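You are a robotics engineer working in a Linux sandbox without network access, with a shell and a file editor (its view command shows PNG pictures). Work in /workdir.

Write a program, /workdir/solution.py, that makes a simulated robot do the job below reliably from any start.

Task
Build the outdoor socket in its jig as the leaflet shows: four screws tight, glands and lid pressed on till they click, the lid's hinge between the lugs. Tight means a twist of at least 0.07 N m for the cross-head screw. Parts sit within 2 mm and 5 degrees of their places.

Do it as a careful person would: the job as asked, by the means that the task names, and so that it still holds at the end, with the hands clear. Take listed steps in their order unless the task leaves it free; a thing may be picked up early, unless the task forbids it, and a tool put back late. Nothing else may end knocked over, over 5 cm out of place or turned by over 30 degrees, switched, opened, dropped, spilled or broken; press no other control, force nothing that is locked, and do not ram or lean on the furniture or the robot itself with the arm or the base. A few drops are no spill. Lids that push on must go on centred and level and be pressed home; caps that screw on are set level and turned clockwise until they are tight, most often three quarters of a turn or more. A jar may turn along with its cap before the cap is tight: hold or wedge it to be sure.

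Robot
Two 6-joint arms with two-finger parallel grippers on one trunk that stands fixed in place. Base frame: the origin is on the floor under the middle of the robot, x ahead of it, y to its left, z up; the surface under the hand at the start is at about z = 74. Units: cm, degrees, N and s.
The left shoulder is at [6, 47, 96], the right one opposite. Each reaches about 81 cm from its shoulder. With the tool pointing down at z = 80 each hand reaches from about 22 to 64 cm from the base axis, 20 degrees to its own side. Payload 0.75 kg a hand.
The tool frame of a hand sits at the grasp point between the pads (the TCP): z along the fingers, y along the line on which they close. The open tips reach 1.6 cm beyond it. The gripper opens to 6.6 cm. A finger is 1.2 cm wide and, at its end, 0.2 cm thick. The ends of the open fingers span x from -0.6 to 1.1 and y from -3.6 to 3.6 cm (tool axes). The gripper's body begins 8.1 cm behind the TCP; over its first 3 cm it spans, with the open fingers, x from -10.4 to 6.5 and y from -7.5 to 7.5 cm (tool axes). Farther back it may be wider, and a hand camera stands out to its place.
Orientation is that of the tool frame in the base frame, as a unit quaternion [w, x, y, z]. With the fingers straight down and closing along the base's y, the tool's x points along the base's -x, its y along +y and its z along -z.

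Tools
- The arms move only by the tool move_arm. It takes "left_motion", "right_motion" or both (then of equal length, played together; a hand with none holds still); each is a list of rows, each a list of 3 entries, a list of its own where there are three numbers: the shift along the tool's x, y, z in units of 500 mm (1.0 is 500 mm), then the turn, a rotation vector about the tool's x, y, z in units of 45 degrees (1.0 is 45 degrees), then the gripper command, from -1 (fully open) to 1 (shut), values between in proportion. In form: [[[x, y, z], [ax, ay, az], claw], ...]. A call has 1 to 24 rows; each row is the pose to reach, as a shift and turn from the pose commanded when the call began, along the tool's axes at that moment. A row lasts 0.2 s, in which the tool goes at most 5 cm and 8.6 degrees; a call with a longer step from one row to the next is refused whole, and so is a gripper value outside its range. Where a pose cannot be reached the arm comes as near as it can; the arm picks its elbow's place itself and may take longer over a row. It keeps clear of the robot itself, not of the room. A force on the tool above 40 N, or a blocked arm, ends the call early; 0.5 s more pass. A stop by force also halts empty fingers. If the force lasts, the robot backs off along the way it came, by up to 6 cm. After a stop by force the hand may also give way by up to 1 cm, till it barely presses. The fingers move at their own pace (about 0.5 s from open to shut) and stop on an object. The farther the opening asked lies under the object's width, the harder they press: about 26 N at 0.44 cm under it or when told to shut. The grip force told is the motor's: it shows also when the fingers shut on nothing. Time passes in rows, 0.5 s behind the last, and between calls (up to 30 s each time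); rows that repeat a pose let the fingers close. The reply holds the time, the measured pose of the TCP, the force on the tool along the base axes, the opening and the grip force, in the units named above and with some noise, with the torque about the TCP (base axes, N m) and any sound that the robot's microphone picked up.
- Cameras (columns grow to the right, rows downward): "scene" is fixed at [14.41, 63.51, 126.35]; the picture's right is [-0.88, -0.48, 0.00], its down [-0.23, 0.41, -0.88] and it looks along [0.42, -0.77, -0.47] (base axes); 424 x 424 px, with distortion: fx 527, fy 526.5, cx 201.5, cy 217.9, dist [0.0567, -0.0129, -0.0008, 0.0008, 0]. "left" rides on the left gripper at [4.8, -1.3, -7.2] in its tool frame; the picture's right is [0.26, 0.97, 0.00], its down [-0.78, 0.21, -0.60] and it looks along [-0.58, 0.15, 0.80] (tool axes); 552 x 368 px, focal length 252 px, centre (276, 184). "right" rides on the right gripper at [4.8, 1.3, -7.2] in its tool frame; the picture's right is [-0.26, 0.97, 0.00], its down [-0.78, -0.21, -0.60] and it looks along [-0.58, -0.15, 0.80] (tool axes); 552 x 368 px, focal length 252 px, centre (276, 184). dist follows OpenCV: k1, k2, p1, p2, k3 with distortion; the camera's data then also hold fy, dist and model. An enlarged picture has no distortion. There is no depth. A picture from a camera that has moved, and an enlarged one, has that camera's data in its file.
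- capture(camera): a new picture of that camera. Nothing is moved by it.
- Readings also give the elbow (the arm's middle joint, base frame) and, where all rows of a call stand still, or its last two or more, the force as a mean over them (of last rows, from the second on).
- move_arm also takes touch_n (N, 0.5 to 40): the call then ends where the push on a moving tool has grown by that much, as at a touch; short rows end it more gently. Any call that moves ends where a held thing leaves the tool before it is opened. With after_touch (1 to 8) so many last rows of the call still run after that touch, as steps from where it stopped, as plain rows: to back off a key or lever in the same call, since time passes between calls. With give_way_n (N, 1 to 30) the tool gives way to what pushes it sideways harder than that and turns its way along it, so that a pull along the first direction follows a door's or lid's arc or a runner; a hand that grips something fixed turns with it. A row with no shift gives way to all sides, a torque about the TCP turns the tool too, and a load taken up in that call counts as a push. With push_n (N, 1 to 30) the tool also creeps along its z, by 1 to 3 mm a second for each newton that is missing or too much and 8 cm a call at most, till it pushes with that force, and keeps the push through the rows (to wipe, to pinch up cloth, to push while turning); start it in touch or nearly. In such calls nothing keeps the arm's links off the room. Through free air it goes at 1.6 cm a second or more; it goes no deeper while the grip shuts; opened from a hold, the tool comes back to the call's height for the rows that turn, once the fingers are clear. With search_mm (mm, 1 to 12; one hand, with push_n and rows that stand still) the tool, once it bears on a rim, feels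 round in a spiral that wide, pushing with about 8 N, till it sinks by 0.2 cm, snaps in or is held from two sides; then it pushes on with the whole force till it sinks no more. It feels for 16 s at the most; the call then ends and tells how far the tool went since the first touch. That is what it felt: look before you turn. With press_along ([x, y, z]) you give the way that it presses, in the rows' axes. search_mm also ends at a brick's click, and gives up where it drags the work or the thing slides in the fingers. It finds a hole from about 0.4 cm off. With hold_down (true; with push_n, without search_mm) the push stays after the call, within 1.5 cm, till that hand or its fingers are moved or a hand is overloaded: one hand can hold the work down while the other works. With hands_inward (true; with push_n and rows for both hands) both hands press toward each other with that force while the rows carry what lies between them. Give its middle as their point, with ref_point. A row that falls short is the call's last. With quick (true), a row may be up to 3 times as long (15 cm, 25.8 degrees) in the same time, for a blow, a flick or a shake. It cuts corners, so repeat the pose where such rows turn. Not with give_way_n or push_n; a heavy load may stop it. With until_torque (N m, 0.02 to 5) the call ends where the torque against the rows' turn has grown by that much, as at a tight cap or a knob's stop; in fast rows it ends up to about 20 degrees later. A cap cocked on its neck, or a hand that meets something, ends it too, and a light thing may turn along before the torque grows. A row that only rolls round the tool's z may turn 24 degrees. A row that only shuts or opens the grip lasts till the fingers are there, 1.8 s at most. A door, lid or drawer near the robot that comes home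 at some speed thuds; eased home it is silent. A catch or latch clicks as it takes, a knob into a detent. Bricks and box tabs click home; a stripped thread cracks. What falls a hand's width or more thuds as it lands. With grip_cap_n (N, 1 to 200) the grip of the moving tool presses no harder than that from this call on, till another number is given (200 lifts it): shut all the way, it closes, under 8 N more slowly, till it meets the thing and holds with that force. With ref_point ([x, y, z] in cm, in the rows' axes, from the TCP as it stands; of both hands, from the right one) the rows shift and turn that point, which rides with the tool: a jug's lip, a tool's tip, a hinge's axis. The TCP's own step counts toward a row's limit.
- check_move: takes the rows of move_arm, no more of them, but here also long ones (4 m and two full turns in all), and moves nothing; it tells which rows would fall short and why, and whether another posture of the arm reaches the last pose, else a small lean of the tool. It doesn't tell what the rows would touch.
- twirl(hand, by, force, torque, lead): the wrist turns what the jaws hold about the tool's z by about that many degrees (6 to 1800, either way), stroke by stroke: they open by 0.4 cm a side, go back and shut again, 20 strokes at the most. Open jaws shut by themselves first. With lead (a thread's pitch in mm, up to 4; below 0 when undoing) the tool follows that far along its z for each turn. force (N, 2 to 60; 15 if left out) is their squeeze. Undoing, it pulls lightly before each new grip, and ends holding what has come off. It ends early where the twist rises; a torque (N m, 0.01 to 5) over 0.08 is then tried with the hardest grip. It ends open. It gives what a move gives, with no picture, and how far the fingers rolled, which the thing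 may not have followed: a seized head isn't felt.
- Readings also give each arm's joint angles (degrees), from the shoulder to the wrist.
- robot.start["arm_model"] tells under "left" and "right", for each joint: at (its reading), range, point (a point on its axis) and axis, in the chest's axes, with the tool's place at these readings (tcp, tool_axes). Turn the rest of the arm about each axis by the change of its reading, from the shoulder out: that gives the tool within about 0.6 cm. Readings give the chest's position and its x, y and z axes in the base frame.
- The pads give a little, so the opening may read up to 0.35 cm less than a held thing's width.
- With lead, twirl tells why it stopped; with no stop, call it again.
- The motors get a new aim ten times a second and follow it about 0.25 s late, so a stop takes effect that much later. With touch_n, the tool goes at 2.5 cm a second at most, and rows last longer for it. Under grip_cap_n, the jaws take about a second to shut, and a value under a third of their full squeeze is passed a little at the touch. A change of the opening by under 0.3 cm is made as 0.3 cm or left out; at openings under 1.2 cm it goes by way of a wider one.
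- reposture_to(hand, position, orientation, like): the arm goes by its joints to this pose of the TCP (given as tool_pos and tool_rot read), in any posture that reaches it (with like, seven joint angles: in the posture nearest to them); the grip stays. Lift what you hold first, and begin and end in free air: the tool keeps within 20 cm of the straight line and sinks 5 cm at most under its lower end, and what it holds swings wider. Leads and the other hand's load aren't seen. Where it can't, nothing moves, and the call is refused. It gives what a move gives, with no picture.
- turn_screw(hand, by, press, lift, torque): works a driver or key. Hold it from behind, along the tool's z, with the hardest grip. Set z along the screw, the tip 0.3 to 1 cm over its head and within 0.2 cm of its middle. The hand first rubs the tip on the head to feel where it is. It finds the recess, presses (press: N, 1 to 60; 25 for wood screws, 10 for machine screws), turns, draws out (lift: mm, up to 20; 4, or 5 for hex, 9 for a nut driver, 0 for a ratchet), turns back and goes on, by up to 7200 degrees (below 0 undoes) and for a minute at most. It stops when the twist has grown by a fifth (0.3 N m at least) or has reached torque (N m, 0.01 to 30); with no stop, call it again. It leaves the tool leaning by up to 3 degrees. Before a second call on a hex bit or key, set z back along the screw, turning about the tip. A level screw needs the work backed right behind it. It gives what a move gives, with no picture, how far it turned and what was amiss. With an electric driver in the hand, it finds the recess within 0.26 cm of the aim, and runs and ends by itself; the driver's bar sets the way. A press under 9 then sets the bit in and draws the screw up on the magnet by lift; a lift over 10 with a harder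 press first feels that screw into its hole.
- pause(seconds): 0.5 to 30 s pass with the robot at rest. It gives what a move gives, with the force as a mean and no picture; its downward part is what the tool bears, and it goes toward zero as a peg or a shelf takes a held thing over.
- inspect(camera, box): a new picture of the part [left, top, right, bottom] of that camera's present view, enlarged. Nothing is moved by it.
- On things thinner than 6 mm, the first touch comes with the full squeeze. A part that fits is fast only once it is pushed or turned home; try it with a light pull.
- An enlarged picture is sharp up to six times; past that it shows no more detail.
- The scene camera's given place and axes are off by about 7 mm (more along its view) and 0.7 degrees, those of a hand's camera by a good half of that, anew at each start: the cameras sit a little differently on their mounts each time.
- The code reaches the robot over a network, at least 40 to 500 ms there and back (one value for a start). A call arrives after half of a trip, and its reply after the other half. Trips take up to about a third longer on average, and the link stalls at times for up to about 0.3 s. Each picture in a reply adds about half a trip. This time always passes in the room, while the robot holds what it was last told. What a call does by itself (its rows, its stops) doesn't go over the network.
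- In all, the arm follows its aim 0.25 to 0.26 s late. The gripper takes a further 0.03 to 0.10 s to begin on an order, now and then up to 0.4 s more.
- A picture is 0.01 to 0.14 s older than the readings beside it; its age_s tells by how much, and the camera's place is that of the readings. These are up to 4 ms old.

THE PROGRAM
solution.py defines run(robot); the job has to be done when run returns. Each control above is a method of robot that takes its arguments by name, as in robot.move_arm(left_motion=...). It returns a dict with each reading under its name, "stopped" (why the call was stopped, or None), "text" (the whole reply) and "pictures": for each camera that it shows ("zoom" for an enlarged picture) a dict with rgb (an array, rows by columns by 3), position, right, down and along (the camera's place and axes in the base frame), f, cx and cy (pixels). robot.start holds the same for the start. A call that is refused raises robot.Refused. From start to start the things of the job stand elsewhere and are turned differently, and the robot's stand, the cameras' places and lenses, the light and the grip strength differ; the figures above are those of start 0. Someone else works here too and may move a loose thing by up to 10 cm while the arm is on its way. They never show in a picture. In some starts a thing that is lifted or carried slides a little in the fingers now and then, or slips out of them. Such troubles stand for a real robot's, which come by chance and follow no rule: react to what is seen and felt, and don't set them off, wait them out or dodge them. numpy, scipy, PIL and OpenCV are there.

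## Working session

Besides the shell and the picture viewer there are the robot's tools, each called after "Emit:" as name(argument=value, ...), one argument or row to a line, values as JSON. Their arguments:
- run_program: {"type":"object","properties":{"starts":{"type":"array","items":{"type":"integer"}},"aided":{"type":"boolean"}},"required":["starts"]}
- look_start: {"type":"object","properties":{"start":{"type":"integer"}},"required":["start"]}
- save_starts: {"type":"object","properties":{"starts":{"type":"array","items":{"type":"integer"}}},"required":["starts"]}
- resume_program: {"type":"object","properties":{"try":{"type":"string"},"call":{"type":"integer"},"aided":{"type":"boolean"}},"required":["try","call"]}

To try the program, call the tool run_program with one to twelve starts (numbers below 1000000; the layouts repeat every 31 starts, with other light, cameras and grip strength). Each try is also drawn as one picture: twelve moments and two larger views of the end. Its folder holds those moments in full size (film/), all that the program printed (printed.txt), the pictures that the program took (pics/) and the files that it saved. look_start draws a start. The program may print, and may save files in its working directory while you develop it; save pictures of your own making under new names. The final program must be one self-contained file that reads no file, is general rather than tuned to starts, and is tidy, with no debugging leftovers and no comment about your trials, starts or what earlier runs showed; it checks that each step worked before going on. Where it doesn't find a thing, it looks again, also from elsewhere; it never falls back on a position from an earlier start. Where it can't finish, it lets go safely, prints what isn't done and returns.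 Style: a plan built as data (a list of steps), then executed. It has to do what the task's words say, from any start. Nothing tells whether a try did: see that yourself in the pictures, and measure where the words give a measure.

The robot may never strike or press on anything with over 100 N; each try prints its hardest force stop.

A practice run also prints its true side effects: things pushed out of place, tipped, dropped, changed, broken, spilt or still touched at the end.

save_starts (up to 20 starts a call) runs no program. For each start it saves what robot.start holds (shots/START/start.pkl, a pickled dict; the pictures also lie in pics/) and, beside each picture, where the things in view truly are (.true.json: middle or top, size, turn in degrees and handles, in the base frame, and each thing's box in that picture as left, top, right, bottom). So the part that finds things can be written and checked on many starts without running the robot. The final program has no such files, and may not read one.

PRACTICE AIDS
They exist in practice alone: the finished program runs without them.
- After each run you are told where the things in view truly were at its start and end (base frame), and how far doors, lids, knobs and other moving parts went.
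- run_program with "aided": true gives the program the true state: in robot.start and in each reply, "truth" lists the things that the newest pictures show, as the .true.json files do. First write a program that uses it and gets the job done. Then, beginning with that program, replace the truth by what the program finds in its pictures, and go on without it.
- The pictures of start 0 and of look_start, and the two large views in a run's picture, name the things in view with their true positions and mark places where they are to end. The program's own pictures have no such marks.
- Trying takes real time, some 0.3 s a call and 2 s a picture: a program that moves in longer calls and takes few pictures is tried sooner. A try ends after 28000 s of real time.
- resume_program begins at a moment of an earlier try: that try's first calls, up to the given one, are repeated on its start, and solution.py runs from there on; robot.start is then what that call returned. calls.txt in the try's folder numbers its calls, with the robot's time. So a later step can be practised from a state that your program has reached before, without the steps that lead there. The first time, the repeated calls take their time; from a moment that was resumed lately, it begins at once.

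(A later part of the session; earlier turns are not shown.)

Emit:
run_program(
  starts=[326,355,352,327,328,329,330,331],
  aided=true,
)

```text
start 326: the program ran to its end; ended at 2504 s after 1452 calls; force stops 1, the hardest at 40 N; side effects: none; picture: runs/085_start326/film.png
truly, at the start (base frame, cm): large socket box middle [30.8, 3.9, 76.5], turned 41.0 degrees; terminal strip middle [50.5, 17.3, 74.7], turned -91.0 degrees; large gasket middle [38.2, 30.4, 75.4], turned -73.0 degrees; large socket insert middle [59.6, -10.0, 76.2], turned 35.0 degrees; large cable gland middle [43.3, -19.3, 75.5], turned 69.0 degrees; large cable gland middle [40.7, -26.1, 75.5], turned 69.0 degrees; cross-head screw middle [40.0, -16.2, 75.2], turned 69.0 degrees; cross-head screw middle [38.7, -19.5, 75.2], turned 69.0 degrees; cross-head screw middle [37.4, -22.9, 75.2], turned 69.0 degrees; cross-head screw middle [36.2, -26.3, 75.2], turned 69.0 degrees; large socket lid middle [55.9, 9.6, 74.6], turned 80.0 degrees; gasket rest middle [38.2, 30.4, 74.6], turned -73.0 degrees; electric cross screwdriver middle [58.7, -22.6, 89.9], turned -78.0 degrees; screw stand middle [40.1, -22.1, 74.6], turned -111.0 degrees; way bar (green end pushed in: it drives in; red: o middle [58.2, -22.7, 84.8], slid to 0.5 (shut -0.5, open 0.5); spring clip middle [45.4, 43.4, 77.7], turned -90.0 degrees
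truly, at the end (base frame, cm): large socket box middle [50.4, -5.0, 77.9], turned -90.0 degrees; terminal strip middle [50.4, -5.0, 76.4], turned 180.0 degrees; large gasket middle [50.4, -5.0, 80.5], turned 179.0 degrees; large socket insert middle [50.5, -5.0, 79.9], turned -90.0 degrees; large cable gland middle [50.4, -1.8, 77.3], turned 0.0 degrees; large cable gland middle [50.4, -8.3, 77.3], turned 180.0 degrees; cross-head screw middle [52.7, -2.7, 80.8], turned -98.0 degrees; cross-head screw middle [52.6, -7.3, 80.8], turned -138.0 degrees; cross-head screw middle [48.1, -2.7, 80.8], turned -60.0 degrees; cross-head screw middle [48.1, -7.3, 80.8], turned -144.0 degrees; large socket lid middle [55.9, 9.6, 74.6], turned 80.0 degrees; way bar (green end pushed in: it drives in; red: o middle [58.4, -22.7, 84.8], slid to 0.5 (shut -0.5, open 0.5); electric cross screwdriver middle [58.9, -22.8, 89.9], turned -88.0 degrees; screw stand middle [39.9, -22.1, 74.6], turned -111.0 degrees; tool block middle [59.8, -26.7, 77.5], turned -78.0 degrees; outdoor socket leaflet middle [76.4, 2.7, 87.3], turned -90.0 degrees
truly, parts that move: way bar (green end pushed in: it drives in; red: o slides from -5 (shut) to 5 (open) mm: 5 at the start, 5 to 5 on the way, 5 at the end; electric cross screwdriver shaft turns from 0 (shut) to 360 (open) degrees: -0 at the start, -107.8 to 0.9 on the way, -107.8 at the end
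TROUBLE in 9 stand screw 1 in its hole : no hand gets at screw 1
ALL DONE; drops 3

start 355: the program ran to its end; ended at 1860 s after 1152 calls; force stops 0; side effects: none; picture: runs/085_start355/film.png
truly, at the start (base frame, cm): large socket box middle [37.6, 3.3, 76.5], turned 36.0 degrees; terminal strip middle [58.9, 5.9, 74.7], turned -68.0 degrees; large gasket middle [46.7, 27.1, 75.4], turned -81.0 degrees; large socket insert middle [39.5, 16.9, 76.2], turned 11.0 degrees; large cable gland middle [41.5, -18.2, 75.5], turned 64.0 degrees; large cable gland middle [38.3, -24.6, 75.5], turned 64.0 degrees; cross-head screw middle [38.5, -14.7, 75.2], turned 64.0 degrees; large socket lid middle [56.8, 17.2, 74.6], turned -67.0 degrees; gasket rest middle [46.7, 27.1, 74.6], turned -81.0 degrees; screw stand middle [38.0, -20.6, 74.6], turned -116.0 degrees; electric cross screwdriver middle [62.0, -20.3, 89.9], turned -89.0 degrees; spring clip middle [45.4, 43.4, 77.7], turned -90.0 degrees; way bar (green end pushed in: it drives in; red: o middle [61.5, -20.3, 84.8], slid to 0.5 (shut -0.5, open 0.5); terminal cover middle [55.9, 39.5, 75.0], turned -90.0 degrees; outdoor socket leaflet middle [75.5, 10.7, 87.3], turned -100.0 degrees; spring clip middle [45.4, 47.8, 77.7], turned -90.0 degrees
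truly, at the end (base frame, cm): large socket box middle [50.5, -4.9, 77.9], turned 90.0 degrees; terminal strip middle [50.5, -4.9, 76.4], turned 0.0 degrees; large gasket middle [50.4, -5.0, 80.5], turned -180.0 degrees; large socket insert middle [50.5, -5.0, 79.9], turned -90.0 degrees; large cable gland middle [50.4, -1.7, 77.3], turned 0.0 degrees; large cable gland middle [50.5, -8.2, 77.3], turned -180.0 degrees; cross-head screw middle [52.7, -2.6, 80.8], turned 34.0 degrees; cross-head screw middle [52.7, -7.2, 80.8], turned -152.0 degrees; cross-head screw middle [48.2, -2.7, 80.8], turned -39.0 degrees; cross-head screw middle [48.2, -7.2, 80.8], turned 126.0 degrees; large socket lid middle [56.8, 17.2, 74.6], turned -67.0 degrees; screw stand middle [38.0, -20.3, 74.6], turned -117.0 degrees; way bar (green end pushed in: it drives in; red: o middle [61.7, -20.1, 84.9], slid to 0.5 (shut -0.5, open 0.5); electric cross screwdriver middle [62.3, -20.0, 89.9], turned -89.0 degrees; electric cross screwdriver shaft middle [62.2, -20.2, 79.5], turned to -0.2 degrees (shut 0.0, open 360.0); tool block middle [62.2, -24.5, 77.5], turned -89.0 degrees
truly, parts that move: way bar (green end pushed in: it drives in; red: o slides from -5 (shut) to 5 (open) mm: 5 at the start, 5 to 5 on the way, 5 at the end; electric cross screwdriver shaft turns from 0 (shut) to 360 (open) degrees: -0 at the start, -0.2 to 1.7 on the way, -0.2 at the end
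TROUBLE in 8 set the insert on the gasket : the insert slipped out of the fingers
TROUBLE in 8 set the insert on the gasket : the insert slipped out of the fingers
TROUBLE in 10 stand screw 2 in its hole : no hand gets at screw 2
TROUBLE in 10 stand screw 2 in its hole : there is no room to move the screw 2 to
ALL DONE; drops 3

start 352: the program ran to its end; ended at 1708 s after 1055 calls; force stops 0; side effects: none; picture: runs/085_start352/film.png
truly, at the start (base frame, cm): large socket box middle [48.7, 5.2, 76.5], turned -105.0 degrees; terminal strip middle [37.7, 18.7, 74.7], turned 130.0 degrees; large gasket middle [46.9, 23.8, 75.4], turned -66.0 degrees; large socket insert middle [39.4, -22.7, 76.2], turned -21.0 degrees; large cable gland middle [54.1, -24.3, 75.5], turned 87.0 degrees; large cable gland middle [53.7, -31.5, 75.5], turned 87.0 degrees; large socket lid middle [59.5, 15.1, 74.6], turned 176.0 degrees; gasket rest middle [46.9, 23.8, 74.6], turned -66.0 degrees; electric cross screwdriver middle [62.1, -27.5, 89.9], turned -90.0 degrees; way bar (green end pushed in: it drives in; red: o middle [61.6, -27.5, 84.8], slid to 0.5 (shut -0.5, open 0.5); terminal cover middle [55.9, 34.5, 75.0], turned -90.0 degrees; spring clip middle [45.4, 42.8, 77.7], turned -90.0 degrees; screw stand middle [51.9, -27.9, 74.6], turned -93.0 degrees; cross screwdriver middle [62.2, -35.8, 84.1], turned -90.0 degrees
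truly, at the end (base frame, cm): large socket box middle [50.5, -9.9, 77.9], turned -90.0 degrees; terminal strip middle [50.4, -9.9, 76.4], turned 0.0 degrees; large gasket middle [50.5, -10.0, 80.5], turned -90.0 degrees; large socket insert middle [50.6, -10.0, 79.9], turned -90.0 degrees; large cable gland middle [50.5, -6.7, 77.3], turned 0.0 degrees; cross-head screw middle [47.3, -13.7, 81.3], turned 174.0 degrees; large socket lid middle [59.5, 15.1, 74.6], turned 176.0 degrees; gasket rest middle [46.9, 23.8, 74.6], turned -66.0 degrees; terminal cover middle [55.9, 34.5, 75.0], turned -90.0 degrees; outdoor socket leaflet middle [77.9, 3.9, 87.3], turned -83.0 degrees; spring clip middle [45.4, 42.8, 77.7], turned -90.0 degrees; electric cross screwdriver middle [62.4, -27.2, 89.9], turned -99.0 degrees; screw stand middle [52.0, -27.7, 74.6], turned -93.0 degrees; way bar (green end pushed in: it drives in; red: o middle [61.8, -27.2, 84.9], slid to 0.5 (shut -0.5, open 0.5); peg strip middle [45.4, 45.0, 75.1], turned -90.0 degrees; pillar thumb nut middle [45.4, 47.2, 76.7], turned 90.0 degrees
truly, parts that move: way bar (green end pushed in: it drives in; red: o slides from -5 (shut) to 5 (open) mm: 5 at the start, 5 to 5 on the way, 5 at the end; electric cross screwdriver shaft turns from 0 (shut) to 360 (open) degrees: -0 at the start, -139.2 to 0.7 on the way, -138.4 at the end
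TROUBLE in 9 stand screw 1 in its hole : no hand gets at screw 1
TROUBLE in 9 stand screw 1 in its hole : there is no room to move the screw 1 to
TROUBLE: capped in 9

start 327: the program ran to its end; ended at 1366 s after 806 calls; force stops 0; side effects: none; picture: runs/085_start327/film.png
truly, at the start (base frame, cm): large socket box middle [37.1, 7.0, 76.5], turned 173.0 degrees; terminal strip middle [36.0, -5.3, 74.7], turned -89.0 degrees; large gasket middle [38.4, 21.4, 75.4], turned -92.0 degrees; large socket insert middle [25.8, 16.9, 76.2], turned 119.0 degrees; large cable gland middle [42.0, -23.5, 75.5], turned 86.0 degrees; large cable gland middle [41.6, -30.7, 75.5], turned 86.0 degrees; cross-head screw middle [38.0, -21.4, 75.2], turned 86.0 degrees; large socket lid middle [52.9, 19.7, 74.6], turned 172.0 degrees; gasket rest middle [38.4, 21.4, 74.6], turned -92.0 degrees; screw stand middle [39.8, -27.1, 74.6], turned -94.0 degrees; electric cross screwdriver middle [63.1, -25.4, 89.9], turned -110.0 degrees; spring clip middle [45.4, 43.4, 77.7], turned -90.0 degrees; cross screwdriver middle [60.3, -33.3, 84.1], turned -110.0 degrees; way bar (green end pushed in: it drives in; red: o middle [62.6, -25.2, 84.8], slid to 0.5 (shut -0.5, open 0.5); terminal cover middle [55.9, 39.5, 75.0], turned -90.0 degrees; spring clip middle [45.4, 47.8, 77.7], turned -90.0 degrees
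truly, at the end (base frame, cm): large socket box middle [50.3, -5.0, 77.9], turned 90.0 degrees; terminal strip middle [50.4, -5.1, 76.4], turned 1.0 degrees; large gasket middle [50.3, -5.0, 80.5], turned -90.0 degrees; large socket insert middle [50.5, -5.1, 79.9], turned -90.0 degrees; large cable gland middle [50.3, -1.8, 77.3], turned 0.0 degrees; large cable gland middle [50.3, -8.3, 77.3], turned 180.0 degrees; cross-head screw middle [52.6, -2.8, 80.8], turned -75.0 degrees; cross-head screw middle [52.6, -7.3, 80.8], turned 90.0 degrees; cross-head screw middle [48.1, -2.8, 80.8], turned -54.0 degrees; cross-head screw middle [48.1, -7.3, 80.8], turned 154.0 degrees; large socket lid middle [52.9, 19.7, 74.6], turned 172.0 degrees; way bar (green end pushed in: it drives in; red: o middle [62.6, -25.2, 84.8], slid to 0.5 (shut -0.5, open 0.5); electric cross screwdriver middle [63.1, -25.4, 89.9], turned -110.0 degrees; screw stand middle [39.8, -26.9, 74.6], turned -94.0 degrees; electric cross screwdriver shaft middle [63.1, -25.4, 79.5], turned to -0.0 degrees (shut 0.0, open 360.0); tool block middle [61.7, -29.4, 77.5], turned -110.0 degrees
truly, parts that move: way bar (green end pushed in: it drives in; red: o slides from -5 (shut) to 5 (open) mm: 5 at the start, 5 to 5 on the way, 5 at the end; electric cross screwdriver shaft turns from 0 (shut) to 360 (open) degrees: -0 at the start, -0 to -0 on the way, -0 at the end
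TROUBLE in 7 lay the gasket on the box : the gasket slipped out of the fingers
ALL DONE; drops 3

start 328: the program ran to its end; ended at 1511 s after 920 calls; force stops 3, the hardest at 47 N; side effects: none; picture: runs/085_start328/film.png
truly, at the start (base frame, cm): large socket box middle [41.2, 9.0, 76.5], turned 131.0 degrees; terminal strip middle [38.4, -3.5, 74.7], turned 76.0 degrees; large gasket middle [44.5, 32.6, 75.4], turned -95.0 degrees; large socket insert middle [36.5, -11.1, 76.2], turned 169.0 degrees; large cable gland middle [45.9, -25.0, 75.5], turned 96.0 degrees; large cable gland middle [46.6, -32.2, 75.5], turned 96.0 degrees; large socket lid middle [46.6, 22.0, 74.6], turned 105.0 degrees; electric cross screwdriver middle [60.5, -20.8, 89.9], turned -88.0 degrees; gasket rest middle [44.5, 32.6, 74.6], turned -95.0 degrees; way bar (green end pushed in: it drives in; red: o middle [60.0, -20.8, 84.8], slid to 0.5 (shut -0.5, open 0.5); screw stand middle [44.3, -28.9, 74.6], turned -84.0 degrees; cross screwdriver middle [60.8, -29.1, 84.1], turned -88.0 degrees; spring clip middle [45.4, 43.4, 77.7], turned -90.0 degrees; electric cross screwdriver shaft middle [60.5, -20.8, 79.5], turned to -0.0 degrees (shut 0.0, open 360.0); tool block middle [60.7, -25.0, 77.5], turned -88.0 degrees; spring clip middle [45.4, 47.8, 77.7], turned -90.0 degrees
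truly, at the end (base frame, cm): large socket box middle [50.4, -5.0, 77.9], turned 89.0 degrees; terminal strip middle [50.5, -5.1, 76.4], turned -1.0 degrees; large gasket middle [50.4, -5.0, 80.5], turned 90.0 degrees; large socket insert middle [50.6, -5.0, 79.9], turned -90.0 degrees; large cable gland middle [50.5, -1.7, 77.3], turned -1.0 degrees; cross-head screw middle [52.7, -3.0, 81.7], turned -5.0 degrees; cross-head screw middle [42.1, -30.6, 75.2], turned 95.0 degrees; large socket lid middle [46.6, 22.0, 74.6], turned 105.0 degrees; way bar (green end pushed in: it drives in; red: o middle [60.1, -20.7, 84.8], slid to 0.5 (shut -0.5, open 0.5); electric cross screwdriver middle [60.6, -20.6, 89.9], turned -87.0 degrees; electric cross screwdriver shaft middle [60.6, -20.7, 79.5], turned to -163.0 degrees (shut 0.0, open 360.0); tool block middle [60.7, -25.0, 77.5], turned -88.0 degrees; screw stand middle [44.2, -28.7, 74.6], turned -85.0 degrees; cross screwdriver middle [60.8, -29.1, 84.1], turned -88.0 degrees; outdoor socket leaflet middle [78.7, 6.7, 87.3], turned -91.0 degrees; gasket rest middle [44.4, 32.6, 74.6], turned -95.0 degrees
truly, parts that move: way bar (green end pushed in: it drives in; red: o slides from -5 (shut) to 5 (open) mm: 5 at the start, 5 to 5 on the way, 5 at the end; electric cross screwdriver shaft turns from 0 (shut) to 360 (open) degrees: -0 at the start, -163 to -0 on the way, -163 at the end
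TROUBLE in 9 stand screw 1 in its hole : the screw 1 slipped out of the fingers
TROUBLE in 9 stand screw 1 in its hole : there is no room to move the screw 1 to
TROUBLE in 9 stand screw 1 in its hole : the left arm was stopped: stopped in row 8 (left hand): the force on the tool passed its limit at 47 N (the readings are from after the stop); the commanded pose is now the measured one
TROUBLE in 9 stand screw 1 in its hole : the left arm was stopped on its way: stopped in row 5 (left hand): the force on the tool passed its limit at 46 N (the readings are from after the stop); the commanded pose is now the measured one
TROUBLE in 9 stand screw 1 in its hole : the screw 1 slipped out of the fingers
TROUBLE in 9 stand screw 1 in its hole : the right arm fell short of a pose
TROUBLE: capped in 9

start 329: the program ran to its end; ended at 2541 s after 1299 calls; force stops 5, the hardest at 43 N; side effects: dl clip1 tipped; dl driver was pushed out of place; dl clip1 was pushed out of place; dl clip0 was pushed out of place; picture: runs/085_start329/film.png
truly, at the start (base frame, cm): large socket box middle [39.6, 9.2, 76.5], turned 72.0 degrees; terminal strip middle [50.0, 10.8, 74.7], turned -69.0 degrees; large gasket middle [43.9, 32.4, 75.4], turned -105.0 degrees; large socket insert middle [34.0, -5.7, 76.2], turned 160.0 degrees; large cable gland middle [45.4, -20.5, 75.5], turned 60.0 degrees; large cable gland middle [41.9, -26.7, 75.5], turned 60.0 degrees; cross-head screw middle [42.7, -16.8, 75.2], turned 60.0 degrees; cross-head screw middle [40.9, -20.0, 75.2], turned 60.0 degrees; cross-head screw middle [39.1, -23.1, 75.2], turned 60.0 degrees; cross-head screw middle [37.3, -26.2, 75.2], turned 60.0 degrees; large socket lid middle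 [61.8, 6.3, 74.6], turned -27.0 degrees; electric cross screwdriver middle [60.0, -21.7, 89.9], turned -86.0 degrees; screw stand middle [41.9, -22.7, 74.6], turned -120.0 degrees; way bar (green end pushed in: it drives in; red: o middle [59.5, -21.7, 84.8], slid to 0.5 (shut -0.5, open 0.5); cross screwdriver middle [60.8, -30.0, 84.1], turned -86.0 degrees; electric cross screwdriver shaft middle [60.1, -21.7, 79.5], turned to -0.0 degrees (shut 0.0, open 360.0)
truly, at the end (base frame, cm): large socket box middle [50.4, -5.0, 77.9], turned 90.0 degrees; terminal strip middle [50.4, -5.0, 76.4], turned 0.0 degrees; large gasket middle [50.4, -5.0, 80.5], turned 90.0 degrees; large socket insert middle [50.5, -5.1, 79.9], turned -90.0 degrees; large cable gland middle [50.4, -1.8, 77.3], turned 0.0 degrees; large cable gland middle [50.4, -8.3, 77.3], turned 180.0 degrees; cross-head screw middle [52.7, -2.7, 80.8], turned 169.0 degrees; cross-head screw middle [48.7, -7.7, 82.0], turned 27.0 degrees; cross-head screw middle [39.4, -22.7, 75.2], turned 60.0 degrees; cross-head screw middle [37.5, -25.8, 75.2], turned 60.0 degrees; large socket lid middle [61.8, 6.3, 74.6], turned -27.0 degrees; driver rest middle [60.3, 55.6, 74.5], turned -95.0 degrees; spot driver middle [64.0, 54.6, 75.5], turned -162.0 degrees; terminal block middle [55.9, 47.5, 74.7], turned -90.0 degrees; downlight bezel middle [50.3, 69.9, 77.3], turned -85.0 degrees; pillar thumb nut middle [44.0, 54.1, 76.7], turned 80.0 degrees
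truly, parts that move: way bar (green end pushed in: it drives in; red: o slides from -5 (shut) to 5 (open) mm: 5 at the start, 5 to 5 on the way, 5 at the end; electric cross screwdriver shaft turns from 0 (shut) to 360 (open) degrees: -0 at the start, -0 to 4.3 on the way, 4.2 at the end
TROUBLE in 4 lay the terminal strip into its pocket : the terminal strip cannot be lined up
TROUBLE in 9 stand screw 1 in its hole : no hand gets at screw 1
TROUBLE in 10 stand screw 2 in its hole : the left hand has met something
TROUBLE in 10 stand screw 2 in its hole : the left arm was stopped: stopped in row 6 (left hand): the force on the tool passed its limit at 43 N (the readings are from after the stop); the commanded pose is now the measured one
TROUBLE in 10 stand screw 2 in its hole : the left arm was stopped: stopped in row 7 (left hand): the force on the tool passed its limit at 40 N (the readings are from after the stop); the commanded pose is now the measured one
TROUBLE in 10 stand screw 2 in its hole : the left hand has met something
TROUBLE in 10 stand screw 2 in its hole : the left arm fell short of a pose
TROUBLE in 10 stand screw 2 in its hole : the left arm was stopped on its way: stopped in row 2 (left hand): the held thing left the tool; the commanded pose is now the measured one
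TROUBLE: capped in 10

start 330: the program ran to its end; ended at 2023 s after 1146 calls; force stops 0; side effects: none; picture: runs/085_start330/film.png
truly, at the start (base frame, cm): large socket box middle [45.0, 11.1, 76.5], turned -150.0 degrees; terminal strip middle [51.6, -14.2, 74.7], turned 73.0 degrees; large gasket middle [43.1, 26.4, 75.4], turned -70.0 degrees; large socket insert middle [55.5, 6.8, 76.2], turned 149.0 degrees; large cable gland middle [37.7, -15.7, 75.5], turned 89.0 degrees; large cable gland middle [37.5, -22.9, 75.5], turned 89.0 degrees; cross-head screw middle [33.6, -13.7, 75.2], turned 89.0 degrees; cross-head screw middle [33.5, -17.3, 75.2], turned 89.0 degrees; cross-head screw middle [33.4, -20.9, 75.2], turned 89.0 degrees; cross-head screw middle [33.3, -24.5, 75.2], turned 89.0 degrees; large socket lid middle [55.0, 16.7, 74.6], turned 153.0 degrees; gasket rest middle [43.1, 26.4, 74.6], turned -70.0 degrees; screw stand middle [35.6, -19.3, 74.6], turned -91.0 degrees; electric cross screwdriver middle [60.8, -23.6, 89.9], turned -90.0 degrees; spring clip middle [45.4, 43.4, 77.7], turned -90.0 degrees; way bar (green end pushed in: it drives in; red: o middle [60.3, -23.6, 84.8], slid to 0.5 (shut -0.5, open 0.5)
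truly, at the end (base frame, cm): large socket box middle [50.4, -5.0, 77.9], turned 90.0 degrees; terminal strip middle [50.4, -5.0, 76.4], turned 0.0 degrees; large gasket middle [50.4, -5.0, 80.5], turned 90.0 degrees; large socket insert middle [50.5, -5.0, 79.9], turned -90.0 degrees; large cable gland middle [50.4, -1.7, 77.3], turned 180.0 degrees; large cable gland middle [50.4, -8.3, 77.3], turned 180.0 degrees; cross-head screw middle [52.7, -2.7, 80.8], turned 94.0 degrees; cross-head screw middle [52.7, -7.3, 80.8], turned 31.0 degrees; cross-head screw middle [48.2, -2.7, 80.8], turned -64.0 degrees; cross-head screw middle [47.9, -6.7, 81.5], turned -114.0 degrees; large socket lid middle [55.0, 16.7, 74.6], turned 153.0 degrees; screw stand middle [35.4, -18.9, 74.6], turned -91.0 degrees; electric cross screwdriver middle [60.9, -23.5, 89.9], turned -88.0 degrees; tool block middle [60.9, -27.8, 77.5], turned -90.0 degrees; gasket rest middle [43.1, 26.5, 74.6], turned -70.0 degrees; outdoor socket leaflet middle [77.1, 9.1, 87.3], turned -102.0 degrees
truly, parts that move: way bar (green end pushed in: it drives in; red: o slides from -5 (shut) to 5 (open) mm: 5 at the start, 5 to 5 on the way, 5 at the end; electric cross screwdriver shaft turns from 0 (shut) to 360 (open) degrees: -0 at the start, -1.2 to -0 on the way, -1 at the end
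TROUBLE in 12 stand screw 4 in its hole : could not get hold of the screw 4
TROUBLE in 12 stand screw 4 in its hole : could not get hold of the screw 4
TROUBLE: capped in 12

start 331: the program ran to its end; ended at 2052 s after 1176 calls; force stops 0; side effects: none; picture: runs/085_start331/film.png
truly, at the start (base frame, cm): large socket box middle [31.8, -1.4, 76.5], turned 115.0 degrees; terminal strip middle [32.6, 13.7, 74.7], turned 153.0 degrees; large gasket middle [46.1, 27.3, 75.4], turned -121.0 degrees; large socket insert middle [48.7, 7.6, 76.2], turned -157.0 degrees; large cable gland middle [35.5, -18.9, 75.5], turned 114.0 degrees; large cable gland middle [38.4, -25.5, 75.5], turned 114.0 degrees; cross-head screw middle [32.4, -22.3, 75.2], turned 114.0 degrees; cross-head screw middle [33.8, -25.6, 75.2], turned 114.0 degrees; cross-head screw middle [35.3, -28.9, 75.2], turned 114.0 degrees; large socket lid middle [49.8, 16.6, 74.6], turned 2.0 degrees; electric cross screwdriver middle [58.4, -20.4, 89.9], turned -87.0 degrees; screw stand middle [35.2, -23.1, 74.6], turned -66.0 degrees; way bar (green end pushed in: it drives in; red: o middle [57.9, -20.4, 84.8], slid to 0.5 (shut -0.5, open 0.5); cross screwdriver middle [58.9, -28.7, 84.1], turned -87.0 degrees; tool block middle [58.7, -24.6, 77.5], turned -87.0 degrees; gasket rest middle [46.1, 27.3, 74.6], turned -121.0 degrees
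truly, at the end (base frame, cm): large socket box middle [50.4, -5.0, 77.9], turned -90.0 degrees; terminal strip middle [50.4, -5.0, 76.4], turned 0.0 degrees; large gasket middle [50.4, -5.0, 80.5], turned 180.0 degrees; large socket insert middle [50.5, -5.0, 79.9], turned -90.0 degrees; large cable gland middle [50.4, -1.7, 77.3], turned -180.0 degrees; large socket lid middle [49.8, 16.6, 74.6], turned 2.0 degrees; way bar (green end pushed in: it drives in; red: o middle [57.8, -20.3, 84.8], slid to 0.5 (shut -0.5, open 0.5); screw stand middle [35.1, -23.0, 74.6], turned -66.0 degrees; electric cross screwdriver middle [58.2, -20.2, 89.9], turned -86.0 degrees; gasket rest middle [46.1, 27.2, 74.6], turned -121.0 degrees; tool block middle [58.7, -24.6, 77.5], turned -87.0 degrees; cross screwdriver middle [58.9, -28.7, 84.1], turned -87.0 degrees; outdoor socket leaflet middle [79.1, 10.5, 87.3], turned -88.0 degrees; spring clip middle [45.4, 43.4, 77.7], turned -90.0 degrees; spring clip middle [45.4, 47.8, 77.7], turned -90.0 degrees; pillar thumb nut middle [45.4, 52.2, 76.7], turned 90.0 degrees
truly, parts that move: way bar (green end pushed in: it drives in; red: o slides from -5 (shut) to 5 (open) mm: 5 at the start, 5 to 5 on the way, 5 at the end; electric cross screwdriver shaft turns from 0 (shut) to 360 (open) degrees: -0 at the start, -2.3 to -0 on the way, -0.7 at the end
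TROUBLE in 3 set the box into the jig : the box slipped out of the fingers
TROUBLE in 5 press in the right gland : the right arm fell short of a pose
TROUBLE in 10 stand screw 2 in its hole : could not get hold of the screw 2
TROUBLE in 10 stand screw 2 in its hole : could not get hold of the screw 2
TROUBLE: capped in 10
```

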